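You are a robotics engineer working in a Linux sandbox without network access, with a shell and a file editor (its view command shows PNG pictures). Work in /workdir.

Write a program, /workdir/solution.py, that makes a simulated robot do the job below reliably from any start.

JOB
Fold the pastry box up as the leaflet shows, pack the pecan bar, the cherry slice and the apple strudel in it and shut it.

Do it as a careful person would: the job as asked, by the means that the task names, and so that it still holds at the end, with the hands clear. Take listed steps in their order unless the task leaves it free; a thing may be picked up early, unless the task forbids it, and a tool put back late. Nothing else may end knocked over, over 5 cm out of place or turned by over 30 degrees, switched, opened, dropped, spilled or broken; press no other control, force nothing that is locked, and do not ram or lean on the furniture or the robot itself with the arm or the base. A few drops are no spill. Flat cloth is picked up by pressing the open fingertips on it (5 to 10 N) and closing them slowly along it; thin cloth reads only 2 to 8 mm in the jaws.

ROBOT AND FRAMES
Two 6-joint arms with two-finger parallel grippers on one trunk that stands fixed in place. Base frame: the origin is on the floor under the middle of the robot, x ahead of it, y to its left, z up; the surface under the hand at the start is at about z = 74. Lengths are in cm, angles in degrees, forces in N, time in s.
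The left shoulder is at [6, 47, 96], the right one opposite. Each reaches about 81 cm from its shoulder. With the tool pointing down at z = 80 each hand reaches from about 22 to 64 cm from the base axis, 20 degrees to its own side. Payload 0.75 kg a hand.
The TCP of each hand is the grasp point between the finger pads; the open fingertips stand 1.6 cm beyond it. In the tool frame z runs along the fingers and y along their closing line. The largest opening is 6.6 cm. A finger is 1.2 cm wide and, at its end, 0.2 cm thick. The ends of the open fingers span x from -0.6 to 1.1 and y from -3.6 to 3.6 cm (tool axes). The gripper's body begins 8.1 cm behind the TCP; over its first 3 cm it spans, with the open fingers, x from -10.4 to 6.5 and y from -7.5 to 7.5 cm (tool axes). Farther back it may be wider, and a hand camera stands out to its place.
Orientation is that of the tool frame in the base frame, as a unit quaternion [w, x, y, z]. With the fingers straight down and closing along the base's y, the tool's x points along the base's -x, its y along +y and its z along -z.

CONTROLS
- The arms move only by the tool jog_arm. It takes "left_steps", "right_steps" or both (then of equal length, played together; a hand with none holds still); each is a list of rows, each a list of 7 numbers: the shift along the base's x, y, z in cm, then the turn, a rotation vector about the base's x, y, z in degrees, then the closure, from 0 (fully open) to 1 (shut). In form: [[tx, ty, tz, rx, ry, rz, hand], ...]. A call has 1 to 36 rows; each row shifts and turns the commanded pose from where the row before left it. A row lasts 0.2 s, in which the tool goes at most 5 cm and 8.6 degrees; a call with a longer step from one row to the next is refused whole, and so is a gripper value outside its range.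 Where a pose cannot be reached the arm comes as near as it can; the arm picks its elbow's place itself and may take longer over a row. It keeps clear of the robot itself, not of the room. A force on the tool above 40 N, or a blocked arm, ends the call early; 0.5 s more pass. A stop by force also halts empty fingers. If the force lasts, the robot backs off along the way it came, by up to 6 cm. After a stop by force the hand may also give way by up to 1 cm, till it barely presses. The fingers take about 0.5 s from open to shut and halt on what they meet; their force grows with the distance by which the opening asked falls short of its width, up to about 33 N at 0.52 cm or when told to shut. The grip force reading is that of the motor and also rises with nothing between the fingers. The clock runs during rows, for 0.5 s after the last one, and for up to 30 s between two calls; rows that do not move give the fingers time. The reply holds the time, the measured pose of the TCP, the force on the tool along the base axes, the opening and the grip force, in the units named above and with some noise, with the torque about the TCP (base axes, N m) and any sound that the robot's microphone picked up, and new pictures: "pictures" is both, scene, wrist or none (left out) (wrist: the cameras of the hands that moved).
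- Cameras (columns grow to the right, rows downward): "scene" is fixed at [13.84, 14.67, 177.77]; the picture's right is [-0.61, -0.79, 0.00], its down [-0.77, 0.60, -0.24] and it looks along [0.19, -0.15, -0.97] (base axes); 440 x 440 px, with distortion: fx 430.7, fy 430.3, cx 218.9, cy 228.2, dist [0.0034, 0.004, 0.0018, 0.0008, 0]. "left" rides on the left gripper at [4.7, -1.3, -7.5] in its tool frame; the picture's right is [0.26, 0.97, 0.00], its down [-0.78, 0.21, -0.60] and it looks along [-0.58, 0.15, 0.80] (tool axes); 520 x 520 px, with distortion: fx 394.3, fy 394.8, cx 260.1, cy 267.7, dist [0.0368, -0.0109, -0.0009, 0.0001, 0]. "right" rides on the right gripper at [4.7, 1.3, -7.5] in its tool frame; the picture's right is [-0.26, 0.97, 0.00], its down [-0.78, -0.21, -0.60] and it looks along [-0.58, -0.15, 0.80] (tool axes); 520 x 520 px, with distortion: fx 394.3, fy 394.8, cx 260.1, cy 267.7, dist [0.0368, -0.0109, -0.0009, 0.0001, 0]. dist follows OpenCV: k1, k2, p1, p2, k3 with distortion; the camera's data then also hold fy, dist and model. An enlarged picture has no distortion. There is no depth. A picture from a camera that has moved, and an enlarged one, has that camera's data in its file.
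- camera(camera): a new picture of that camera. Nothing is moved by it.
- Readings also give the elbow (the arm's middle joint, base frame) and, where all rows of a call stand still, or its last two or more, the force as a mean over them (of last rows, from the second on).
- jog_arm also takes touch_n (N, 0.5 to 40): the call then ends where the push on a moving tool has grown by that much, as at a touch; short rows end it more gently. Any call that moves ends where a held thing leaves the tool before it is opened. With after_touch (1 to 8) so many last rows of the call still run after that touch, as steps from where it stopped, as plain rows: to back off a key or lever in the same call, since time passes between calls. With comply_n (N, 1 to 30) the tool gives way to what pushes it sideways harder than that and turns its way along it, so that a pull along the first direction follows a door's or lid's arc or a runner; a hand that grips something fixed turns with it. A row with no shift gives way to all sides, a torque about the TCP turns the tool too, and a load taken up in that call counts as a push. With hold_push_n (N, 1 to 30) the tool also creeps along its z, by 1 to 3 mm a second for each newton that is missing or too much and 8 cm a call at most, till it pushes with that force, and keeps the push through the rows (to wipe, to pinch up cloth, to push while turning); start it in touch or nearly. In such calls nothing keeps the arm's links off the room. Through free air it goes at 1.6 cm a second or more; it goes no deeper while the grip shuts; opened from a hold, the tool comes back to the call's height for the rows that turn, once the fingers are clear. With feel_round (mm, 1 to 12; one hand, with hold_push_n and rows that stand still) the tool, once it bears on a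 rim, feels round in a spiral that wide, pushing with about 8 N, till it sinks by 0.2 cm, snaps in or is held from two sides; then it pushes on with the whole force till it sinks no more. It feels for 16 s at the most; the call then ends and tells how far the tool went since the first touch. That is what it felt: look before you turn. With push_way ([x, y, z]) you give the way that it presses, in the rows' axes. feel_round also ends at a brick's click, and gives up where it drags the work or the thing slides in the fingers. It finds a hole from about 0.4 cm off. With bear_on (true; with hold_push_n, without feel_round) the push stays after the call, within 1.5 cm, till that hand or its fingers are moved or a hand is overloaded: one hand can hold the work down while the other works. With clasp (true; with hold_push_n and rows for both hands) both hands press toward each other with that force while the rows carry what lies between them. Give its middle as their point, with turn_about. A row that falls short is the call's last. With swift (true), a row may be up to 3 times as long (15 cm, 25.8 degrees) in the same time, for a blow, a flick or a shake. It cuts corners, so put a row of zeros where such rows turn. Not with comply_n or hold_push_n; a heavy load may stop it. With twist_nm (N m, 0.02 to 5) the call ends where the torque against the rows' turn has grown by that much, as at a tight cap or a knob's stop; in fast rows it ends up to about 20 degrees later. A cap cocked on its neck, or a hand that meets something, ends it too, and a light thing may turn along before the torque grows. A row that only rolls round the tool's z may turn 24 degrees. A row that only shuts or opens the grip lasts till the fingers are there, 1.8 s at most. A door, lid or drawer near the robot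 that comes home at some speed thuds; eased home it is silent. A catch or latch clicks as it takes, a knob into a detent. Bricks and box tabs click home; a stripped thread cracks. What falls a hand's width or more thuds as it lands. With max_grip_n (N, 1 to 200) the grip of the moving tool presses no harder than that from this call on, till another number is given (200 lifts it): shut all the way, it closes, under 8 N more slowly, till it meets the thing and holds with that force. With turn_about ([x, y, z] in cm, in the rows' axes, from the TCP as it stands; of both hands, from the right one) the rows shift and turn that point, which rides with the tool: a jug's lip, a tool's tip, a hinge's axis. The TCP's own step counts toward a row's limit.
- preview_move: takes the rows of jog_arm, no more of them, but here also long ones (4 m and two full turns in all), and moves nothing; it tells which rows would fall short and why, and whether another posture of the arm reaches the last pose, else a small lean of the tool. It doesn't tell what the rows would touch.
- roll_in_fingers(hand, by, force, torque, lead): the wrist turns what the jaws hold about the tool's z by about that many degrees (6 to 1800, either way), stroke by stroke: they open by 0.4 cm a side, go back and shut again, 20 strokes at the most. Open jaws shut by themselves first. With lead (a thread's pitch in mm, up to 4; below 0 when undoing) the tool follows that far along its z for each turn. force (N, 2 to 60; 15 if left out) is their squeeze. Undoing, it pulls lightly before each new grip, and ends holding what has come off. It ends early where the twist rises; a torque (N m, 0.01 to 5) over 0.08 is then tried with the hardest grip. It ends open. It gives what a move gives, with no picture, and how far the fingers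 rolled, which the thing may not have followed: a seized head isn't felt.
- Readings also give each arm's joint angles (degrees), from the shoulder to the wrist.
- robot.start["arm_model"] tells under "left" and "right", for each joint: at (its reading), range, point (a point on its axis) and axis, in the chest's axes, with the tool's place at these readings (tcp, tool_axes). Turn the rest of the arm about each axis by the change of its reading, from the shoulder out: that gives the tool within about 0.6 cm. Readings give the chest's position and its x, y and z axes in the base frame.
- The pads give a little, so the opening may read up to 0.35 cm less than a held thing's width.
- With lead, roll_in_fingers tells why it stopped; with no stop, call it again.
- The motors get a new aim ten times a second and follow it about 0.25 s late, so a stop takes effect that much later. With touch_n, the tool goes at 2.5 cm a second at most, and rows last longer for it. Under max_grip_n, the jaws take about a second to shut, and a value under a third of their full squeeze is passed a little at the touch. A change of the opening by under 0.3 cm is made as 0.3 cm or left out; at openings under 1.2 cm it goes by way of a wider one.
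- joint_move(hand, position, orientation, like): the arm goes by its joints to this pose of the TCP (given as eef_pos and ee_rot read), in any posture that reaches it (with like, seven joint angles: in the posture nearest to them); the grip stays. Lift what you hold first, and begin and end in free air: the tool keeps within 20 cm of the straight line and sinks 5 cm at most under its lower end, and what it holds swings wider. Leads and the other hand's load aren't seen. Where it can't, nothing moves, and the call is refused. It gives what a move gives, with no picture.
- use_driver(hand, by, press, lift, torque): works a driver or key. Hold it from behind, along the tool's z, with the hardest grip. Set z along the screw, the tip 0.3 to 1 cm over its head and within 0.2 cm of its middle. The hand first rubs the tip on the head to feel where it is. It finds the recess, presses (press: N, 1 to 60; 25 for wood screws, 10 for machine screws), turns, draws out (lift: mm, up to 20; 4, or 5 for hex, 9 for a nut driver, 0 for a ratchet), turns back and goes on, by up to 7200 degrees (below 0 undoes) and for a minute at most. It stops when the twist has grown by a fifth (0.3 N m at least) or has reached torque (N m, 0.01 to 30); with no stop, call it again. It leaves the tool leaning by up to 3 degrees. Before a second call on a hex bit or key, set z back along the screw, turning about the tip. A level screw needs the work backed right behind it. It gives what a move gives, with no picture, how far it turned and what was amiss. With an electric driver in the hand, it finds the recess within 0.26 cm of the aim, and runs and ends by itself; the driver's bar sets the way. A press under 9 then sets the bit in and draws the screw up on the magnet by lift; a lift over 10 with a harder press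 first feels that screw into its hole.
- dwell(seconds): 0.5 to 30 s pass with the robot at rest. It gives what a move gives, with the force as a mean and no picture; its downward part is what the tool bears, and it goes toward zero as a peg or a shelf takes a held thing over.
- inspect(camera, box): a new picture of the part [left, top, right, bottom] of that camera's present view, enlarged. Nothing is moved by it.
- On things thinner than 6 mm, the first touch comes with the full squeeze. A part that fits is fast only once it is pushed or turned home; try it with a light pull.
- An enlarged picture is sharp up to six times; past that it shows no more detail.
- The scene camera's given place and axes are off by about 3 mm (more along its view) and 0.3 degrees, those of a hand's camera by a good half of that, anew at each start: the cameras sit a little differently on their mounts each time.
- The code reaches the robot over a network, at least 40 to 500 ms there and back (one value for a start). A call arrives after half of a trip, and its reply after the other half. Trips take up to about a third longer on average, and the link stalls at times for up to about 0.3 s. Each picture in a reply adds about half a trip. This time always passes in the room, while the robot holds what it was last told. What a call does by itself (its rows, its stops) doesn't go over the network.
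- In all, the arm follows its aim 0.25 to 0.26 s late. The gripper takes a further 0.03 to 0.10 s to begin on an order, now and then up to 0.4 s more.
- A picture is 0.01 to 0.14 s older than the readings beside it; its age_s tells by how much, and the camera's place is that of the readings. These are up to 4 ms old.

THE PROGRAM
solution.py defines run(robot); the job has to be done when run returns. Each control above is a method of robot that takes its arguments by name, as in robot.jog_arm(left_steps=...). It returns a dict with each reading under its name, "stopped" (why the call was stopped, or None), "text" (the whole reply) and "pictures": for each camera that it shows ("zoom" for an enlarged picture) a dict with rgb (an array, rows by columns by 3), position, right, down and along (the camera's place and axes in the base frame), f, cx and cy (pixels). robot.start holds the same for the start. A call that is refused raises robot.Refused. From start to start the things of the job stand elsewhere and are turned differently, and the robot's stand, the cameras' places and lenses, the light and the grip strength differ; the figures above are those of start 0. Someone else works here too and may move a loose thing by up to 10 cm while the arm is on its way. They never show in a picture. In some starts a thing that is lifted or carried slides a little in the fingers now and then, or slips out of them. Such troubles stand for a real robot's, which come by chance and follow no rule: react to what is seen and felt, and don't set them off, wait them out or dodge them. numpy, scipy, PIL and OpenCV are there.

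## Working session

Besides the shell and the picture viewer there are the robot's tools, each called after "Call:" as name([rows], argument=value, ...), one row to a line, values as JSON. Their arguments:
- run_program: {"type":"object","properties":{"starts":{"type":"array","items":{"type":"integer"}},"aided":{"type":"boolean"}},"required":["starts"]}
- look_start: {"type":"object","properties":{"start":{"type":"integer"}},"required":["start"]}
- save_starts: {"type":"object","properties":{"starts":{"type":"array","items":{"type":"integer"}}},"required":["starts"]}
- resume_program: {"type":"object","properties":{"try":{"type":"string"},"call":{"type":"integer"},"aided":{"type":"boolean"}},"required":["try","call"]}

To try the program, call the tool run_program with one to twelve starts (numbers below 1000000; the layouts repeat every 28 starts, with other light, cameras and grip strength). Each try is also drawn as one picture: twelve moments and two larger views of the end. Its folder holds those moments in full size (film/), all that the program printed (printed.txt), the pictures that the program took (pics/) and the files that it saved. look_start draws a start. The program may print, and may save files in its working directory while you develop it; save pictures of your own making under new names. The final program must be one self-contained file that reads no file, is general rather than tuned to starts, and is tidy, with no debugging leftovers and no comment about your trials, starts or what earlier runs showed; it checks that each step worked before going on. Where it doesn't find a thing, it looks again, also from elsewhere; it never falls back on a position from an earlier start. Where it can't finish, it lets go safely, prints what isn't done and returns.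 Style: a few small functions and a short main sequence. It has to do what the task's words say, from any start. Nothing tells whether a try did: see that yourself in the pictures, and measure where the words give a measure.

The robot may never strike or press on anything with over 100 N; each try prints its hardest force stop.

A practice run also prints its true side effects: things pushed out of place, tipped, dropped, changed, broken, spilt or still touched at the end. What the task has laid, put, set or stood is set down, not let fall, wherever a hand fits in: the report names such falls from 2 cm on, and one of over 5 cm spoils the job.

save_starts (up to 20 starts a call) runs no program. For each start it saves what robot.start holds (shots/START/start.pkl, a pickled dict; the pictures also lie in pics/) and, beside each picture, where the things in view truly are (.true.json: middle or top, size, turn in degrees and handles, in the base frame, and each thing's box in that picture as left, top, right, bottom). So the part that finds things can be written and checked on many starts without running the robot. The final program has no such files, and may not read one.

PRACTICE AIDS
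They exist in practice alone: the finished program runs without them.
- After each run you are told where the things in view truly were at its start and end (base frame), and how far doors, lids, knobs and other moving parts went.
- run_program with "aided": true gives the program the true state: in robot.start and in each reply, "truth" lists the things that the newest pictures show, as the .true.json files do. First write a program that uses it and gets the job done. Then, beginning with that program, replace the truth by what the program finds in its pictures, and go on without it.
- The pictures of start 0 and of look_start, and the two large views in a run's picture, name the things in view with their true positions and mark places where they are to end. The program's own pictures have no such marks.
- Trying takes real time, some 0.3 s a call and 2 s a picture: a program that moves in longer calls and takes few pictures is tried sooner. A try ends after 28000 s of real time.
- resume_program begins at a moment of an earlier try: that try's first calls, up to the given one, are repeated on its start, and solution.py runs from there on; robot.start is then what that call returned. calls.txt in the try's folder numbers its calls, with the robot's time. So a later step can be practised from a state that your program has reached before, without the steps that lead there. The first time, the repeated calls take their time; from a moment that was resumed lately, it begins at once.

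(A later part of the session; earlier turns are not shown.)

```bash
cd /workdir/dev; cat src/40_fold.py src/50_crease.py
```

```text
# ---------------------------------------------------------------- looking and travelling
SAFE = TABLE + 14
AHEAD, LEFT = np.eye(3)[:2]


def travel(arm, p, R, height=SAFE):
    """Up, across and down to the pose."""
    p0, R0 = arm.goal()
    if p0[2] < height - 1:
        arm.move(np.array([*p0[:2], height]), R0)
    arm.swing(np.array([*p[:2], max(p[2], height)]), R)
    if p[2] < height:
        arm.move(p, R)


def homeward(arm, point):
    return unit((SHOULDER[arm.hand] - point) * [1, 1, 0])


def leaning(arm, point, closing, toward, tilt):
    """Tool axes: leaning by tilt toward a direction, the hand's camera on the side of its shoulder."""
    R = frame(-UP * cosd(tilt) - toward * sind(tilt), closing)
    return R if np.cross(R[:, 1], -UP) @ homeward(arm, point) > 0 else R @ Rz(180)


def easiest(arm, choices, poses, ease=16):
    """The first choice whose poses are reached with ease, or else the one that comes nearest to that."""
    rooms = [min(ease, arm.leeway(*[pose[:2] for pose in poses(choice)])) for choice in choices]
    if max(rooms) < 1:
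        raise Trouble(f'the {arm.hand} hand cannot reach')
    return choices[int(np.argmax(rooms))]


def posture(arm, points, closing, toward=None, least=0):
    """The most upright tool axes with which the fingertips reach all the points with ease."""
    toward = homeward(arm, points[0]) if toward is None else toward
    choices = [leaning(arm, points[0], closing, toward, tilt) for tilt in range(least, 50, 2)]
    return easiest(arm, choices, lambda R: [put(fingertip(), p + z * UP, R) for p in points for z in (0, 9)])


def overlook(point, heading, distance, lean=15):
    """A pose from which the hand's camera, turned toward heading, has the point in its clear middle."""
    R = Rz(heading) @ Ry(lean) @ frame(-UP, LEFT)
    p, R = put(np.array([4.7, 0, -7.5]) + distance * unit([-0.45, 0, 0.89]), point, R)
    return p + UP * max(0, TABLE + 11 - p[2]), R


def survey(arm, point, distance=30, veer=0):
    """Takes the open hand to where its camera has a good view of the point."""
    heading = atand(*-homeward(arm, point)[1::-1]) + veer
    views = [overlook(point, heading, distance, lean) for lean in range(15, -36, -3)]
    travel(arm, *easiest(arm, views, lambda pose: [pose], 15))
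    if arm.read('opening') < OPEN - 0.4:
        arm.set_opening(OPEN)


def park(arm):
    place = np.array([30, 34 if arm.hand == 'left' else -34, TABLE + 28])
    travel(arm, place, leaning(arm, place, LEFT, AHEAD, 0))


def find_blank(cell):
    arm = cell.left
    for place, heading in (((40, 20), -10), ((38, 22), -60), ((45, 10), 20)):
        travel(arm, *overlook([*place, TABLE], heading, 42))
        if cell.look(arm, reach=22, turn=60):
            return
    raise Trouble('the blank was not found')


def locate(cell, arm, maybe=()):
    """Updates the box from where the hand is. If it is not where it was, seeks it; then tells False."""
    cell.doubt(0.1, 0.2)
    if cell.look(arm, maybe):
        return True
    for veer in (0, -35, 35):
        survey(arm, cell.at(0, 3, 0), 38, veer)
        if cell.look(arm, maybe, reach=13, turn=32):
            return False
    raise Trouble('the box was lost from sight')


def inspect(cell, arm, x, y, distance=28, veer=0, maybe=()):
    """Looks at this part of the box."""
    for _ in range(3):
        survey(arm, cell.at(x, y, 2), distance, veer)
        if locate(cell, arm, maybe):
            return
    raise Trouble('the box cannot be made out')


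def see_pastry(cell, name, point, distance):
    point = np.array([*point[:2], TABLE + 1.6])
    survey(cell.right, point, distance)
    view = cell.right.view()
    if cell.wood is None:
        cell.wood = np.median(tints(view)[view.clear > 0], 0)
    return spot(view, cell.wood, name, point, distance / 2)


def find_pastry(cell, name, near=None):
    """Its middle and turn, seen from right above: first near the given place, then all over the table."""
    wide = [(place, 44) for place in ((43, -24), (36, -12), (53, -16), (35, -36), (53, -35), cell.box.p)]
    for point, distance in wide if near is None else [(near, 28)] + wide:
        found = see_pastry(cell, name, point, distance)
        if found and (distance > 28 or np.linalg.norm(found[0][:2] - point[:2]) > 4):
            found = see_pastry(cell, name, found[0], 28)
        if found:
            return found
    raise Trouble(f'the {name} was not found')


# ---------------------------------------------------------------- moving and holding the box
def press_on(arm, point, R, force):
    """Sets the shut fingertips on the point and pushes down."""
    travel(arm, *put(fingertip(), point + 8 * UP, R), height=TABLE + 11)
    arm.set_opening(0.2, max_grip_n=SQUEEZE)
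    arm.move(*put(fingertip(), point + UP, R), step=1.5)
    arm.settle(0.25)
    arm.move(*put(fingertip(), point, R), step=0.4)
    arm.push(-force * UP)


def lift_off(arm, height=9):
    arm.push(np.zeros(3))
    p, R = arm.goal()
    arm.move(p + height * UP, R, step=1.5)


def clear_of_tray(cell, front, places):
    """The first of the places (x, y, yaw) at which the box, reaching this far to its front, is off the tray."""
    middle, turn = cell.tray
    tray = middle + np.array([(a, b, 0) for a in range(-12, 13) for b in range(-8, 9)]) @ Rz(turn).T
    for x, y, yaw in places:
        X, Y, _ = ((tray - [x, y, 0]) @ Rz(yaw)).T
        if not ((np.abs(X) < 13) & (Y > -front)).any():
            break
    return Box([x, y, TABLE], Rz(yaw), cell.box.angles)


def slide(cell, shift):
    """Drags the flat blank with a fingertip."""
    arm, start = cell.left, cell.at(0, 8, THICK) + 2 * unit(shift)
    R = posture(arm, [start, start + shift], LEFT)
    press_on(arm, start, R, 10)
    arm.move(*put(fingertip(), start + shift, R), step=0.8, load=-10 * UP + 3 * unit(shift))
    lift_off(arm)
    cell.box.p += shift
    cell.doubt(1.5, 6)


def carry(cell, goal):
    """Takes the box by its left side and slides it to the goal."""
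    arm, box, held = cell.left, cell.box, [-11.2, 3, THICK / 2]
    start, end = box.point(held, 'left'), goal.bent({'left': 88}).point(held, 'left')
    turn = goal.R @ box.R.T
    choices = [leaning(arm, start, box.R[:, 0], box.R[:, 1], tilt) for tilt in range(0, 44, 2)]
    R = easiest(arm, choices, lambda R: [put(fingertip(), point + z * UP, S) for z in (0, 9)
                                         for point, S in ((start, R), (end, turn @ R))])
    travel(arm, *put(fingertip(), start + 8 * UP, R))
    arm.follow([(*put(fingertip(), start + 3 * UP, R), 4), put(fingertip(), start, R)], step=1)
    arm.set_opening(0, 3, max_grip_n=15)
    arm.move(*put(fingertip(), start + 0.4 * UP, R))
    arm.move(*put(fingertip(), end + 0.3 * UP, turn @ R), step=1, turn=2.5, rest=1)
    p, S = arm.goal()
    arm.set_opening(4)
    lift_off(arm)
    box.R = S @ R.T @ box.R
    box.p += (p + S @ fingertip() - box.bent({'left': 88}).point(held, 'left')) * [1, 1, 0]
    cell.doubt(1, 3, left=2)


def place_box(cell, goal, look_at=0):
    for _ in range(4):
        if np.linalg.norm(cell.box.p - goal.p) < 1.2 and abs(cell.box.yaw() - goal.yaw()) < 4:
            return
        carry(cell, goal)
        inspect(cell, cell.left, 0, look_at, 30)
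    raise Trouble('the box does not come to where it is needed')


def pin(cell, holder):
    """Holds the base down, from the hand's own end of the box. Gives the place, in the box's frame."""
    s = 1 if holder.hand == 'left' else -1
    point = cell.at(0, 6 * s, THICK)
    toward = unit(s * cell.box.R[:, 1] + homeward(holder, point))
    press_on(holder, point, posture(holder, [point], cell.box.R[:, 0], toward, 28), 22)
    return cell.in_box_frame(point)


def hold(cell, holder, arm, y):
    """One hand holds the base down; the other then looks at its work."""
    for _ in range(3):
        place = pin(cell, holder)
        inspect(cell, arm, 0, y)
        if np.linalg.norm(holder.tip() - place) < 2.5:
            return
        lift_off(holder)
    raise Trouble('the box cannot be held down')


# ---------------------------------------------------------------- creasing a panel that lies on the table
PRESS, BITE, SQUEEZE, ROCK = 24.0, 16.0, 11.0, 44.0


def rest_angle(peak):
    """Where a crease springs back to after it was bent this far."""
    return 0.62 * max(0, peak - 12)


class Pinch:
    """One fingertip stands on the card inside a crease; the other takes the panel's edge and,
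    as the hand rocks inward and shuts, carries it up and over."""

    def __init__(self, cell, arm, name, along, width):
        self.cell, self.arm, self.name, self.along, self.width = cell, arm, name, along, width
        self.aim()
        self.side = max((1, -1), key=self.room)

    def aim(self):
        parent, point, axis, _ = PANELS['top' if self.name == 'inner' else self.name]
        box = self.cell.box
        self.angle = angle = box.angles[self.name]
        self.out = box.R @ np.cross(UP, [*axis, 0])
        self.inset = min(OPEN - 0.45 - self.width * cosd(max(0, angle - 8)) - angle / 150, 0.85 * self.width)
        self.anchor = box.point([*(point + np.abs(axis) * self.along), THICK], parent) - self.inset * self.out

    def room(self, side):
        self.side = side
        return self.arm.leeway(self.pose(0, OPEN, 6), self.lookout(),
                               *[self.pose(tilt, 4) for tilt in np.linspace(0, ROCK, 9)])

    def pose(self, tilt, opening, lift=0.0):
        R = rv(tilt * np.cross(self.out, UP)) @ frame(-UP, self.side * self.out)
        return put(fingertip(-self.side, opening), self.anchor + lift * UP, R)

    def lookout(self):
        """A pose from which the camera looks down on the panel's edge."""
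        views = [self.pose(tilt, OPEN, 14) for tilt in range(0, 31, 5)]
        views = [(p + 4 * self.out, R) for p, R in views]
        return max(views, key=lambda pose: min(12, self.arm.leeway(pose)))

    def opening_for(self, angle, tilt):
        """The opening at which the outer finger has the panel at this angle."""
        r = np.linspace(0, self.width, 200)
        u = r * cosd(angle) + THICK / 2 * sind(angle) + self.inset
        z = r * sind(angle) - THICK / 2 * (cosd(angle) + 1)
        across, up = u * cosd(tilt) + z * sind(tilt), z * cosd(tilt) - u * sind(tilt)
        return (across - 0.05 * up)[up >= 0].max(initial=0.4)

    def planted(self):
        p, R = self.arm.pose()
        return p + R @ fingertip(-self.side, self.arm.read('opening'))

    def rock(self, tilt, opening, asked, squeeze=SQUEEZE, rest=2):
        """Turns about the planted fingertip, keeping up its push, and gives the new opening."""
        load = self.arm.firmer(PRESS)
        if not self.arm.follow([(*self.pose(tilt, opening), asked)], turn=2, rest=rest, load=load, max_grip_n=squeeze):
            self.arm.push(load)
        return self.arm.read('opening')

    def plant(self, gap):
        """Stands the inner fingertip on the card, the outer one off the table by gap degrees. Gives the tilt."""
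        arm, tilt, axis = self.arm, 1.0, np.cross(self.out, UP)
        arm.wake()
        arm.follow([self.pose(tilt, OPEN, 6), self.pose(tilt, OPEN, 0.8)], step=1.6)
        arm.settle()
        arm.move(*self.pose(tilt, OPEN), step=0.4)
        arm.push(-PRESS * UP)
        on_one = arm.read('torque') @ axis
        while self.angle < 22 and tilt > -7:
            tilt -= 0.7
            arm.move(*self.pose(tilt, OPEN), rest=1)
            if arm.read('torque') @ axis > on_one + 0.8:
                tilt += gap
                break
        arm.move(*self.pose(tilt, OPEN), rest=2, load=-PRESS * (UP + 0.25 * self.out))
        return tilt

    def pry(self, tilt):
        """Bites the edge of a low panel and rocks till it slips. Gives the tilt and the angle reached."""
        level, reached, squeeze = tilt, 0, BITE if self.angle < 3.5 else SQUEEZE
        opening = self.rock(tilt, 6.1, 4.0, squeeze, rest=5)
        while tilt < ROCK - 5 and opening > 4.4:
            reached = self.angle + (tilt - level + 3) * 6.1 / self.width
            tilt += 6
            opening = self.rock(tilt, opening - 0.1, 4.0, squeeze, rest=1)
        return tilt, reached

    def close(self, tilt, peak):
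        """Shuts the fingers on a raised panel, rocking inward. Gives the tilt and the angle reached."""
        opening = asked = OPEN
        for _ in range(24):
            goal = self.opening_for(92 + (peak - 92) * tilt / ROCK, tilt)
            if opening > asked + 0.25 or opening < goal + 0.2:
                if tilt >= ROCK:
                    break
                tilt = min(ROCK, tilt + 7)
                goal = self.opening_for(92 + (peak - 92) * tilt / ROCK, tilt)
            asked = max(goal - 0.1, opening - 0.7)
            NOTE.append(f'a{tilt:.0f} ask{asked:.1f} goal{goal:.1f}')  #dev
            opening = self.rock(tilt, opening - 0.2, asked)
        return tilt, peak

    def fold(self, peak, gap):
        """Gives the angle at which the panel should stay. The tip leaves the card upright, or it may take it along."""
        arm, tilt = self.arm, self.plant(gap)
        first = self.planted()
        tilt, reached = self.pry(tilt) if self.angle < 30 else self.close(tilt, peak)
        arm.grip = 1 - arm.read('opening') / OPEN
        arm.follow([(*self.pose(tilt, OPEN), OPEN)], step=0.3, rest=2, load=-0.6 * PRESS * UP)
        arm.move(*self.pose(8, OPEN), turn=5, rest=1, load=-8 * UP)
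        self.cell.box.p += (self.planted() - first) * [1, 1, 0]
        arm.push(np.zeros(3))
        arm.follow([self.pose(8, OPEN, 6), self.lookout()])
        return max(self.angle, rest_angle(reached))


def crease(cell, name, along, width, peak, enough):
    """The left hand folds a panel over, as often as it takes till it stays at enough degrees."""
    arm = cell.left
    for gap in (0.35, 0.35, 0.1, 0.6) * 3:
        if cell.box.angles[name] >= enough:
            return
        pinch = Pinch(cell, arm, name, along, width)
        if np.linalg.norm(arm.goal()[0] - pinch.lookout()[0]) > 4:
            travel(arm, *pinch.lookout())
            arm.set_opening(OPEN, 1)
            if not locate(cell, arm):
                continue
            pinch.aim()
        angle = pinch.fold(peak, gap)
        log('   expect', name, round(angle))  #dev
        cell.doubt(0.8, 2.5)
        cell.expect(name, angle, 8 + angle / 6)
        locate(cell, arm, [{name: pinch.angle}])
        if pinch.angle >= 30:
            peak = min(180, peak + np.clip((enough + 2 - cell.box.angles[name]) / 0.62, 0, 8))
    raise Trouble(f'the {name} panel does not stay up')
```

```bash
cd /workdir/dev; cat src/60_walls.py src/70_pack.py
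```

```text
# ---------------------------------------------------------------- the ears and the front wall
def fold_ear(cell, arm, name):
    """One finger sweeps the ear half way in; the other then pinches it flat against the side.

    Tells whether both layers of card were felt between the fingers."""
    sx, sy = np.sign(PANELS[name][3][0])
    out, end = sx * cell.box.R[:, 0], sy * cell.box.R[:, 1]
    corner = cell.at(8.4 * sx, 8.6 * sy, 0)

    def poses(R, stations):
        return [(*put(fingertip(), corner + (inner + outer) / 2 * out + beyond * end + z * UP, R), outer - inner)
                for inner, outer, beyond, z in stations]
    sweep = [(x - 5.6, x, y, 1.2) for x, y in ((3, 3.7), (0.3, 3.7), (-1.4, 3.7), (-2.6, 2.9), (-3.4, 1.4), (-3.5, -0.6))]
    change = [(-8.8, -3.2, 4.2, 1.6), (-1.7, 3.9, 5.4, 2)]
    pinch = [(-1.7, 3.4, 2.6, 2), (-2.7, 2.4, 0.6, 2), (-2.7, 2.4, -1.2, 2), (-2.4, 1.1, -2.8, 2), (-0.6, 0.6, -2.8, 2)]
    choices = [rv(-aside * cell.box.R[:, 1]) @ leaning(arm, corner, out, end, tilt)
               for aside in (0, 4, 8, 12) for tilt in range(26, 44, 2)]
    R = easiest(arm, choices, lambda R: poses(R, sweep + change + pinch), 10)
    p = poses(R, sweep)[0][0]
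    travel(arm, p + 6 * UP, R, height=TABLE + 9)
    arm.set_opening(5.6, 0, max_grip_n=SQUEEZE)
    arm.move(p + UP, R, step=1.5)
    arm.settle(0.25)
    arm.follow(poses(R, sweep), step=0.8, rest=1)
    arm.follow(poses(R, change), step=1.5)
    arm.follow(poses(R, pinch[:3]), step=0.8)
    arm.follow(poses(R, pinch[3:]), step=0.25)
    arm.set_opening(0, 4)
    felt = arm.read('opening')
    log('felt', name, felt)  #dev
    arm.follow(poses(R, [(-3, 1.4, -2.8, 2)]), step=0.25, rest=1)
    arm.follow(poses(R, [(-3.2, 2.4, 3, 2), (-3.2, 2.4, 4, 8)]), step=1.2)
    cell.expect(name, 92, 12)
    cell.doubt(0.3, 1.5, **{PANELS[name][0]: 3})
    return 0.45 < felt < 1.2


def fold_ears(cell, arm, holder, end):
    """Folds both ears at one end in. The holder stays on the base."""
    y = 9 if end == 'back' else -9
    hold(cell, holder, arm, y)
    for name in (f'left {end} ear', f'right {end} ear'):
        for _ in range(3):
            fold_ear(cell, arm, name)
            inspect(cell, arm, 0, y, maybe=[{name: 10}, {name: 50}])
            if cell.box.angles[name] > 78:
                break
        else:
            raise Trouble(f'the {name} does not stay in')


# Angles of the front, its top and its inner wall; the hand's tilt; Y of the finger behind the wall.
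LIFT = ((20, 11, 50, 32, -19), (45, 10, 48, 30, -17), (66, 9, 46, 30, -14), (77, 12, 60, 30, -11))
ROLL = ((60, 5, 22, 30, -16), (76, 6, 26, 30, -13), (84, 8, 38, 30, -11.3), (84, 10, 58, 30, -10.5),
        (83, 12, 84, 30, -10.1), (84, 22, 112, 25, -9.5), (88, 38, 124, 13, -9.2), (90, 58, 116, 4, -9.2))


def roll_poses(arm, box, stages):
    """Two poses that bring the leading finger to the inner wall, then those that roll the wall over."""
    X, Y, _ = box.R.T
    if box.angles['front'] < 20:
        low = box.point([3, -18.4, 0], 'inner') * [1, 1, 0] + (TABLE + 0.7) * UP
        stations = [(low + ahead * Y + up * UP, 33, 0.3) for ahead, up in ((-1.3, 6), (-1.3, 0), (-0.3, 0), (1.1, 1.3))]
    else:
        stations = [(box.point([3, -17.6, -off], 'inner') + up * UP, 30, 5) for off, up in ((2.5, 4), (1.5, 0))]
    for front, top, inner, tilt, behind in stages:
        tip = box.bent({'front': front, 'top': top, 'inner': inner}).point([3, -17.6, 0], 'inner')
        stations.append((tip, tilt, np.clip(((tip - box.p) @ Y - behind) / cosd(tilt), 0.3, 6)))

    def poses(upright):
        lead = fingertip(np.sign(upright[:, 1] @ Y), 1) * [0, 1, 0]
        return [(*put(fingertip() + opening * lead, tip, rv(tilt * X) @ upright), opening)
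                for tip, tilt, opening in stations]
    return poses(easiest(arm, [leaning(arm, box.p, Y, -X, aside) for aside in range(0, 28, 2)], poses, 8))


def reach_front(arm, above, near):
    travel(arm, *above[:2], height=TABLE + 11)
    arm.set_opening(above[2], 1, max_grip_n=200)
    arm.follow([near], step=1)
    arm.settle(0.2)


def lift_front(cell):
    """Bends the front up by its inner wall, so that it stays about half way."""
    arm = cell.right
    for _ in range(3):
        above, low, touching, lifting, *rising = roll_poses(arm, cell.box, LIFT)
        reach_front(arm, above, low)
        arm.follow([touching], step=0.5)
        arm.follow([lifting], step=0.5, load=3 * cell.box.R[:, 1])
        arm.follow(rising, step=0.5, turn=2)
        arm.follow([rising[1], (rising[1][0] + 2 * UP - 4 * cell.box.R[:, 1], rising[1][1])], step=1, load=np.zeros(3))
        flat = dict(cell.box.angles)
        for name, angle, spread in (('front', 42, 10), ('top', 6, 5), ('inner', 35, 10)):
            cell.expect(name, angle, spread)
        cell.doubt(0.3, 1.5)
        inspect(cell, arm, 0, -11, 28, 25, maybe=[flat])
        if cell.box.angles['front'] >= 20:
            return
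    raise Trouble('the front wall does not come up')


def roll_front(arm, poses):
    """Rolls the inner wall over the ears and pinches the double wall. Tells whether that came together."""
    above, near, *rising, flat, sloping, steep, upright = poses
    reach_front(arm, above, near)
    arm.follow(rising, step=0.5, turn=2)
    arm.follow([flat], step=0.3, load=-10 * UP)
    for force in np.minimum(30, np.arange(16, 56, 2)):
        if arm.tip()[2] < 3.3:
            break
        arm.follow([flat], rest=6, load=-force * UP)
    else:
        return False
    arm.follow([sloping], step=0.3, turn=2, load=-8 * UP)
    arm.follow([steep, upright], step=0.3, turn=2, load=-8 * UP)
    arm.set_opening(0, 4)
    return 0.5 < arm.read('opening') < 1.3


def press_down(arm, forces, done):
    """Pushes with these forces in turn till done, or till the fingertips slip off the wall."""
    for force in forces:
        if done() or arm.tip()[2] < 4.45 or not arm.move(*arm.goal(), rest=5, load=arm.firmer(force)):
            return


def press_tabs(cell):
    """The left hand presses the wall's top till the tabs click into their slots, and then presses it flat."""
    arm, holder, (X, Y, _) = cell.left, cell.right, cell.box.R.T
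    toward, clicks = cosd(60) * Y - sind(60) * X, cell.clicks
    R = frame(-UP * cosd(44) - toward * sind(44), -toward)
    ridge = cell.at(-6.2, holder.tip()[1] + 0.25, 5.1)
    lift_off(arm, 7)
    arm.swing(*put(fingertip(), ridge + 2 * UP - 9 * R[:, 2], R))
    for squeeze in (8, 2):
        if holder.read('grip_force') > 12:
            holder.set_opening(0, 3, max_grip_n=squeeze)
    for inward in (0, -0.3, 0.3, 0, -0.6, 0.6):
        point = ridge + inward * Y
        arm.move(*put(fingertip(), point + 1.2 * UP, R), step=1, rest=1)
        arm.settle()
        arm.move(*put(fingertip(), point, R), step=0.3)
        press_down(arm, (10, 18, 24, 27, 29, 31, 31, 31, 31), lambda: cell.clicks > clicks)
        if cell.clicks > clicks:
            cell.mark('clicked')  #dev
            holder.push(np.zeros(3))
            holder.set_opening(3)
            press_down(arm, (27, 30, 31, 31, 31, 31), lambda: False)
        lift_off(arm, 2.5)
        if cell.clicks > clicks:
            break
    arm.move(*put(fingertip(), ridge + 4 * UP - 9 * R[:, 2], R))
    return cell.clicks > clicks


def lock_front(cell):
    """Rolls the front wall over the ears and locks its tabs."""
    arm = cell.right
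    for _ in range(3):
        hold(cell, cell.left, arm, -9)
        poses = roll_poses(arm, cell.box, ROLL)
        if roll_front(arm, poses) and press_tabs(cell):
            lift_off(arm)
            cell.doubt(0.6, 2)
            for name in ('front', 'top', 'inner', 'left', 'right', 'left front ear', 'right front ear'):
                cell.expect(name, 89, 1)
            return
        if not cell.left.load.any():
            pin(cell, cell.left)
        arm.follow(poses[-4:1:-1], step=0.5, turn=3, load=np.zeros(3), max_grip_n=200)
        lift_off(arm, 6)
        lift_off(cell.left)
        park(cell.left)
        cell.doubt(0.6, 2, left=4, right=4)
        for name, angle in (('front', 50), ('top', 25), ('inner', 65)):
            cell.expect(name, angle, 15)
        inspect(cell, arm, 0, -9, 28, 25, maybe=[{'front': 88, 'top': 30, 'inner': 110}])
    raise Trouble('the tabs of the front wall do not lock')


# ---------------------------------------------------------------- packing
PAD, SOFT = np.array([0.42, 0, 1.0]), 3.5
# Where each pastry is lowered and where it is laid, across the box; the cherry slice moves the pecan bar up.
LANES = {'pecan bar': (3.9, 3.9), 'cherry slice': (-1.5, 0.55), 'apple strudel': (-4.4, -4.4)}


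def pastry_axes(cell, name, middle, yaw):
    """The tool's axes for taking the pastry and for laying it lengthwise in the box."""
    arm, (X, Y, _) = cell.right, cell.box.R.T
    lane = cell.at(LANES[name][0], 0, 2)
    choices = []
    for roll in (0, 6, -6, 12, -12, 18, -18):
        for tilt in range(0, 41, 4):
            lay = leaning(arm, lane, X, -Y, tilt)
            choices += [(Rz(yaw + flip) @ Ry(roll) @ cell.box.R.T @ lay, lay) for flip in (0, 180)]
    return easiest(arm, choices, lambda axes: [put(PAD, point + z * UP, R) for z in (0, 7)
                                               for point, R in zip((middle, lane), axes)], 10)


def take_pastry(cell, name, middle, yaw):
    """Grips the pastry softly, unless a last look misses it. Gives the tool's axes for laying it."""
    arm = cell.right
    R, lay = pastry_axes(cell, name, middle, yaw)
    p = put(PAD, middle + 3 * UP, R)[0]
    travel(arm, p + R @ [2.5, 0, -7], R, height=TABLE + 11)
    found = spot(arm.view(), cell.wood, name, middle, 3, 0.5)
    if not found or np.linalg.norm(found[0] - middle) > 2 or abs(sind(found[1] - yaw)) > 0.25:
        return None
    across = Rz(yaw)[:, 0]
    point = middle + across * (across @ (found[0] - middle))
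    point[2] = TABLE + 0.4 + PASTRIES[name] - 0.7
    in_box = np.abs(cell.in_box_frame(point)[:2]).max() < 8
    arm.follow([(*put(PAD, point + 3.5 * UP, R), 4.9 if in_box else 6)], step=1.5)
    arm.settle(0.2)
    arm.move(*put(PAD, point, R), step=0.7)
    arm.set_opening(0, 6, max_grip_n=SOFT)
    return lay


def lay_pastry(cell, name, R):
    """Carries what the right hand holds to its lane and sets it down, as long as it is felt in the fingers."""
    arm, (p0, R0), width = cell.right, cell.right.goal(), cell.right.read('opening')
    lowered, laid = LANES[name]

    def pose(x, z):
        return put(PAD, cell.at(x, 0.2, THICK + PASTRIES[name] - 0.7 + z), R)

    def held(done=True):
        return done and 2.3 < arm.read('opening') < 4.6
    if held() and held(arm.move(p0 + 6.5 * UP, R0, step=1.2)) and held(arm.swing(*pose(lowered, 6.5))):
        cell.doubt(0.1, 0.2)
        if cell.look(arm):
            arm.move(*pose(lowered, 3.2), step=1.2)
            arm.settle(0.15)
            if held() and held(arm.move(*pose(lowered, 0.3), step=0.6)):
                arm.follow([pose(laid, 0.3), pose(laid, 0)], step=0.3)
        else:
            arm.swing(p0 + 6.5 * UP, R0)
            arm.move(p0, R0, step=0.7)
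    arm.set_opening(max(width, 3.4) + 0.7, 3)
    lift_off(arm, 8)


def pack(cell, name):
    """Takes the pastry from wherever it lies till it is seen lying in its lane."""
    near = cell.tray[0]
    for attempt in range(6):
        middle, yaw = find_pastry(cell, name, near)
        X, Y, _ = cell.in_box_frame(middle)
        if abs(X - LANES[name][1]) < 1.1 and abs(Y) < 2.6 and abs(sind(yaw - cell.box.yaw())) < 0.16:
            return
        if attempt:
            inspect(cell, cell.right, 0, 0)
        lay = take_pastry(cell, name, middle, yaw)
        if lay is not None:
            lay_pastry(cell, name, lay)
        near = cell.at(*cell.right.tip())
    raise Trouble(f'the {name} does not come to lie in the box')
```

```bash
cd /workdir/dev; cat src/75_lid.py src/78_main.py src/90_dev.py; cat b.sh mall.py s.sh lk.sh l.sh ed.py
```

```text
# ---------------------------------------------------------------- the lid
WING = {'left wing': 85, 'right wing': 85}


def wing_pose(box, name, back=0.0):
    """The pose in which the fingers have the wing at the angle at which it enters the box and rubs on its side."""
    s, (X, Y, _) = np.sign(PANELS[name][1][0]), box.R.T
    R = frame(-UP * cosd(40) - Y * sind(40), X)
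    R = rv(0.85 * back * X) @ rv(s * (90 - WING[name]) * Y) @ (R if R[2, 0] < 0 else R @ Rz(180))
    box = box.bent({'back': back, 'lid': back / 20, name: WING[name]})
    return put(fingertip(), box.point([9.4 * s, 22.4, THICK / 2], name), R)


def take_wing(cell, name):
    arm, (p, R) = cell.left, wing_pose(cell.box, name)
    travel(arm, p + 6 * UP, R, height=TABLE + 9)
    arm.set_opening(3.5, 0, max_grip_n=8)
    arm.move(p + 0.2 * UP, R, step=1)
    arm.settle(0.12, 4)
    arm.set_opening(0, 4)
    cell.expect(name, WING[name], 1.5)


def guard_pose(cell, opening, lift=0.0):
    point, Y = cell.at(0, -8.5, 5.0 + lift), cell.box.R[:, 1]
    R = leaning(cell.right, point, Y, -Y, 45)
    return put(fingertip(-np.sign(R[2, 1]), opening), point, R)


def raise_lid(cell):
    """Sets both wings, and lifts the lid by the left one while the right hand holds the front wall down."""
    arm = cell.left
    take_wing(cell, 'right wing')
    arm.set_opening(3.5)
    p, R = guard_pose(cell, 0)
    press_on(cell.right, p + R @ fingertip(), R, 8)
    take_wing(cell, 'left wing')
    arm.follow([wing_pose(cell.box, 'left wing', back) for back in np.linspace(8, 80, 10)], step=1, turn=3)
    arm.set_opening(4)


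def shut_poses(arm, box):
    """The fingertip on the lid's outer face: low down till the back wall stands, then sliding outward."""
    X, Y, _ = box.R.T
    stations = [(8, 0, 20, 58), (16, 0, 12, 58), (40, 5, 11, 58), (52, 14, 10, 56), (60, 24, 9, 54), (66, 28, 5, 52), (72, 30, 3.5, 50), (80, 32, 3.2, 48),
                (91, 33, 3.2, 45), (91, 45, 3.8, 45), (91, 60, 5, 45), (90, 72, 7, 45), (90, 78, 9, 45), (90, 85, 10.5, 45)]
    upright = leaning(arm, box.p, X, -X, 0)
    return [put(fingertip(), box.bent({'back': back, 'lid': lid}).point([0, 13.4 + u, -0.35], 'lid'), rv(-tilt * X) @ upright)
            for back, lid, u, tilt in stations]


def shut_lid(cell):
    arm, guard, Y = cell.left, cell.right, cell.box.R[:, 1]
    raise_lid(cell)
    cell.mark('raised')  #dev
    first, *poses, tucked = shut_poses(arm, cell.box)
    lift_off(arm, 4)
    arm.swing(first[0] + 15 * UP + 3 * Y, first[1])
    arm.set_opening(0.2, 0, max_grip_n=SQUEEZE)
    arm.follow([first, *poses[:7]], step=1.2, turn=3)
    for pose in poses[7:]:
        arm.move(*pose, step=0.6)
        if np.linalg.norm(arm.pose()[0] - pose[0]) > 2:
            raise Trouble('the lid is stuck')
    guard.follow([(*guard_pose(cell, 1.2), 1.2)], step=0.2, rest=2)
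    arm.move(*tucked, step=0.4)
    guard.push(np.zeros(3))
    guard.move(guard.goal()[0] + 8 * (UP - Y), guard.goal()[1])
    for force in (4, 10):
        arm.move(*put(fingertip(), cell.at(0, -2.5, 4.8), tucked[1]), step=0.3, rest=3, load=-force * UP)
    lift_off(arm, 14)


# ---------------------------------------------------------------- the job
def get_bearings(cell):
    """Finds the blank and the tray; seeing the blank from several sides shows each arm's errors."""
    find_blank(cell)
    inspect(cell, cell.left, 0, 10, 30, -30)
    park(cell.left)
    inspect(cell, cell.right, 0, -5, 34)
    inspect(cell, cell.right, 0, -8, 24, 30)
    cell.tray = find_pastry(cell, 'cherry slice')
    park(cell.right)


def between_the_hands(cell):
    return clear_of_tray(cell, 21.5, [(39, y, -11) for y in np.arange(14.5, 22, 0.5)])


def fold_sides(cell):
    for _ in range(4):
        edge, pinch = cell.at(-12.9, 0, 0)[0], Pinch(cell, cell.left, 'left', 0, 4.5)
        shift = np.array([np.clip(edge, 28, 31) - edge, max(0, 15.5 - cell.box.p[1]), 0])
        if edge > 26 and pinch.room(pinch.side) > 8 or np.linalg.norm(shift) < 1:
            break
        slide(cell, shift)
        inspect(cell, cell.left, 0, 0, 32)
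    crease(cell, 'left', 0, 4.5, 134, 70)
    place_box(cell, between_the_hands(cell))
    crease(cell, 'right', 3, 4.5, 134, 70)


def fold_all_ears(cell):
    """The inner wall is raised a little first, while the hand that does it has room there."""
    crease(cell, 'inner', 0, 5.0, 100, 12)
    place_box(cell, between_the_hands(cell))
    inspect(cell, cell.left, 0, 9)
    fold_ears(cell, cell.left, cell.right, 'back')
    lift_off(cell.right)
    park(cell.right)
    fold_ears(cell, cell.right, cell.left, 'front')


def fold_front(cell):
    lift_front(cell)
    cell.mark('lifted')  #dev
    park(cell.right)
    lift_off(cell.left)
    place_box(cell, clear_of_tray(cell, 14, [(38.6, y, 0) for y in np.arange(10, 15, 0.5)]))
    cell.mark('placed')  #dev
    lock_front(cell)
    park(cell.right)


def crease_lid(cell):
    inspect(cell, cell.left, 0, 0)
    place_box(cell, clear_of_tray(cell, 11.5, [(41.5, y, 8 - 2 * y) for y in np.arange(4, 11, 0.5)]), 10)
    crease(cell, 'flap', 0, 3.7, 170, 89)
    for wing in WING:
        crease(cell, wing, 23, 3.7, 150, 83)
    park(cell.left)


def pack_pastries(cell):
    inspect(cell, cell.right, 0, 0)
    for name in LANES:
        pack(cell, name)


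def shut_box(cell):
    inspect(cell, cell.right, 0, 0)
    park(cell.right)
    inspect(cell, cell.left, 0, 22, 34)
    shut_lid(cell)
    park(cell.right)
    park(cell.left)


STEPS = (get_bearings, fold_sides, fold_all_ears, fold_front, crease_lid, pack_pastries, shut_box)
TN={'front':'front wall','top':'wall top','inner':'inner wall','back':'back wall','lid':'lid','flap':'lid flap','left':'left side','right':'right side','left wing':'left lid wing','right wing':'right lid wing'}
SHORT={n:''.join(w[0] for w in n.split()).upper() if ' ' in n else n for n in NAMES}
def take_truth(s):
    for t in s.reply.get('truth') or []: s.truth[t['name'].replace('pastry box ','')]=t
def true_angles(s): return {n:s.truth[TN.get(n,n)]['now'] for n in CREASES if TN.get(n,n) in s.truth}
LAST={}
def moved(t,every):
    now=np.array([*t['centre'][:2],t['yaw']/3])
    if not every and np.abs(now-LAST.get('@',0)).max()<0.45: return ''
    LAST['@']=now; return f" @{t['centre'][0]},{t['centre'][1]},{t['yaw']:.0f}"
def state(s,every=False):
    try: return state0(s,every)
    finally: LAST.update(true_angles(s))
def state0(s,every):
    t=s.truth.get('pastry box')
    return (' '.join(f'{SHORT[n]}={a:.1f}' for n,a in true_angles(s).items() if abs(a)>2.5 and (every or abs(a-LAST.get(n,0))>0.25))+moved(t,every)+(f" z{t['centre'][2]} tilt{t['tilt']}" if t['tilt'] or t['centre'][2]>74.25 else '')) if t else ''
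def trace(s,arm,force=False):
    r=s.reply; extra=[l[:160] for l in r['text'].split('\n') if not any(l.startswith(k) for k in ('stops so','time_s','left_','right_','chest','left joints','right joints','pictures','truth'))]
    if s.verbose or force or extra or r['stopped']:
        (p,R),(p0,R0)=arm.pose(),arm.goal(); B=s.box.R
        v=lambda a,n:','.join(f'{x:.{n}f}' for x in a)
        log(f"{s.calls}{arm.hand[0]}",v(B.T@(p+R@fingertip()-s.box.p),1),'e'+v(B.T@(p-p0),1),'F'+v(B.T@arm.read('contact_force'),0),*(['M'+v(B.T@arm.read('torque'),1),'r'+v(B.T@rvec(R@R0.T),1)] if s.verbose>1 else []),f"w{arm.read('opening'):.2f}/{arm.read('grip_force'):.0f}",NOTE.pop() if NOTE else '',state(s),(r['stopped'] or '')[:90],*extra)
NOTE=[]
def compare(s,tag):
    ta=true_angles(s); t=s.truth.get('pastry box'); yaw=atand(s.box.R[1,0],s.box.R[0,0])
    log(f'{s.calls:3d}  ',tag,('err '+str(np.array([*(s.box.p[:2]-t['centre'][:2]),yaw-t['yaw']]).round(1))) if t else f'box {s.box.p[:2]} {yaw:.1f}',' '.join(f"{SHORT[n]}={a:.0f}±{s.spread(n):.0f}"+(f'({ta[n]:.0f})' if n in ta else '') for n,a in s.box.angles.items() if n!='base' and (s.spread(n)>1.5 or abs(a-ta.get(n,0))>1.5)))
def overlay(v,box,col=(0,0,255)):
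    im=v.rgb.copy(); uv=v.linearised(box,box.p)[0]
    for (x,y) in uv: cv2.circle(im,(int(x*4+.5),int(y*4+.5)),4,col,-1,cv2.LINE_AA,2)
    return im
def shot(s,view,box,quality):
    n=len(s.shots); s.shots.append(s.calls)
    cv2.imwrite(f'fit_{s.calls:04d}.jpg',overlay(view,box)[...,::-1])
def snapshot(s):
    d={k:v for k,v in s.__dict__.items() if k not in('robot','reply','left','right','box')}
    d['box']=(s.box.p,s.box.R,s.box.angles)
    for h in('left','right'): d[h]={k:v for k,v in getattr(s,h).__dict__.items() if k!='cell'}
    return d
def mark(s,name):
    log(f'==== {name} call {s.calls} t={s.reply["time_s"]}',state(s,True)); pickle.dump(snapshot(s),open(f'ck_{name}.pkl','wb'))
SNAPS={}
REPLIES={}
def snap(s):
    SNAPS[s.calls]=pickle.dumps(snapshot(s))
    REPLIES[s.calls]={**{k:v for k,v in s.reply.items() if k not in ('pictures','text','arm_model')},'sent':{h:getattr(s,h).sent for h in ('left','right')}}
def restore(s,d):
    s.box=Box(*d.pop('box'))
    for h in('left','right'): getattr(s,h).__dict__.update(d.pop(h))
    s.__dict__.update(d); s.take_truth()
def zoom(s,P=None,half=14):
    p=s.reply['pictures'].get('scene') if 0 else getattr(s,'scene_cam',None)
    if p is None:
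        p=s.call('camera',camera='scene')['pictures']['scene']; p=s.scene_cam={k:v for k,v in p.items() if k!='rgb'}
    P=s.at(0,0,2) if P is None else P
    Q=(P-p['position'])@np.column_stack([p['right'],p['down'],p['along']]); u=p['f']*Q[:2]/Q[2]+[p['cx'],p['cy']]
    w=half*p['f']/Q[2]; u=np.clip(u,w,440-w)
    r=s.call('inspect',camera='scene',box=[int(x) for x in (u[0]-w,u[1]-w,u[0]+w,u[1]+w)])
    cv2.imwrite(f'fit_{s.calls:04d}.jpg',r['pictures']['zoom']['rgb'][...,::-1])
for f in (snap,take_truth,trace,compare,shot,mark,zoom): setattr(Cell,f.__name__,f)
class HOOK:
    cell=None
    def pastry(name,view,middle,yaw):
        t=HOOK.cell.truth.get(name); im=view.rgb.copy()
        cv2.polylines(im,[np.int32(view.pixels(middle+np.array([(1.95,5,0),(1.95,-5,0),(-1.95,-5,0),(-1.95,5,0)])@Rz(yaw).T))],True,(0,0,255))
        cv2.imwrite(f'fit_{HOOK.cell.calls:04d}.jpg',im[...,::-1])
        return t and f"err {(middle-t['centre'])[:2].round(1)} {(yaw-t['yaw']+90)%180-90:.0f} z{t['centre'][2]} tilt{t['tilt']}"
def run(robot):
    cell=HOOK.cell=Cell(robot)
    if 'RESUME' in globals():
        import base64; restore(cell,pickle.loads(base64.b64decode(RESUME)))
    try: main(cell)
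    except Exception: log(traceback.format_exc()[-900:])
    pickle.dump(SNAPS,open('snaps.pkl','wb')); pickle.dump(REPLIES,open('replies.pkl','wb'))
    log('==== end call',cell.calls,'t',cell.reply['time_s'],state(cell,True))
#!/bin/bash
# b.sh main.py [run checkpoint]: dev build
cd /workdir/dev; cat src/[1-7]*.py src/90_dev.py $1 > /workdir/solution.py
if [ -n "$2" ]; then python3 - "$2" "$3" >> /workdir/solution.py <<'P'
import sys,glob,base64,pickle
k=sys.argv[2]
f=sorted(glob.glob(f'/workdir/runs/{sys.argv[1]}*/'+('snaps.pkl' if k.isdigit() else f'ck_{k}.pkl')),key=len)[0]; b=open(f,'rb').read()
if k.isdigit(): b=pickle.loads(b)[int(k)]
print(f'RESUME={base64.b64encode(b)!r}'); print(f.split('/')[-2],'call',pickle.loads(b)['calls'],file=sys.stderr)
P
fi
python3 -m py_compile /workdir/solution.py
def main(cell):
    cell.verbose=1
    for i,step in enumerate(STEPS):
        if i<getattr(cell,'stage',0): continue
        step(cell); cell.stage=i+1; cell.mark(step.__name__)
    cell.call('dwell',seconds=10); cell.call('camera',camera='scene')
#!/bin/bash
# s.sh n [pattern]: summary of the last n runs
for d in $(ls -d /workdir/runs/* | tail -${1:-1}); do echo "## $(basename $d) $(grep -c FAILED $d/log.txt) failed looks"; grep -E "${2:-====|Trouble|Error}" $d/log.txt | cut -c1-${W:-200} | sed 's/==== //' | tail -n ${N:-12}; done
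#!/bin/bash
# lk.sh run from: the looks of a run from a mark on, in short
awk "/==== $2/,/${3:-XXXX}/" /workdir/runs/$1/log.txt | grep -vE '^ *[0-9]+[lr] ' | grep -E "look|expect|felt|spot" | sed -E 's/\[[-0-9, ]*\] step \[[^]]*\]//; s/(top|inner)=[-0-9]+±[0-9]+\([0-9]+\) ?//g; s/look[0-9]+ //' | cut -c1-130 | paste -sd' ' | sed 's/   expect/\nexp/g; s/  */ /g'
#!/bin/bash
# l.sh [cols size n]: log and fit pictures of the last run (or of R=glob)
d=$(ls -d /workdir/runs/${R:-*} | tail -1); echo $d; cut -c1-${W:-210} $d/log.txt | tail -n ${N:-150}; tail -5 $d/printed.txt
f=$(ls $d/fit_*.jpg 2>/dev/null| tail -n ${3:-8}); [ -n "$f" ] && python3 /workdir/dev/mont.py ${1:-4} ${2:-340} $f; true
def sub(f,a,b):
    f='/workdir/dev/src/'+[x for x in __import__('os').listdir('/workdir/dev/src') if x.startswith(str(f))][0]
    s=open(f).read(); assert s.count(a)==1,(f,a,s.count(a)); open(f,'w').write(s.replace(a,b))
def cut(f,a,b,new):
    f='/workdir/dev/src/'+[x for x in __import__('os').listdir('/workdir/dev/src') if x.startswith(str(f))][0]
    s=open(f).read(); assert s.count(a)==1,(f,a,s.count(a)); i=s.index(a); j=s.index(b,i) if b else len(s); open(f,'w').write(s[:i]+new+s[j:])
```

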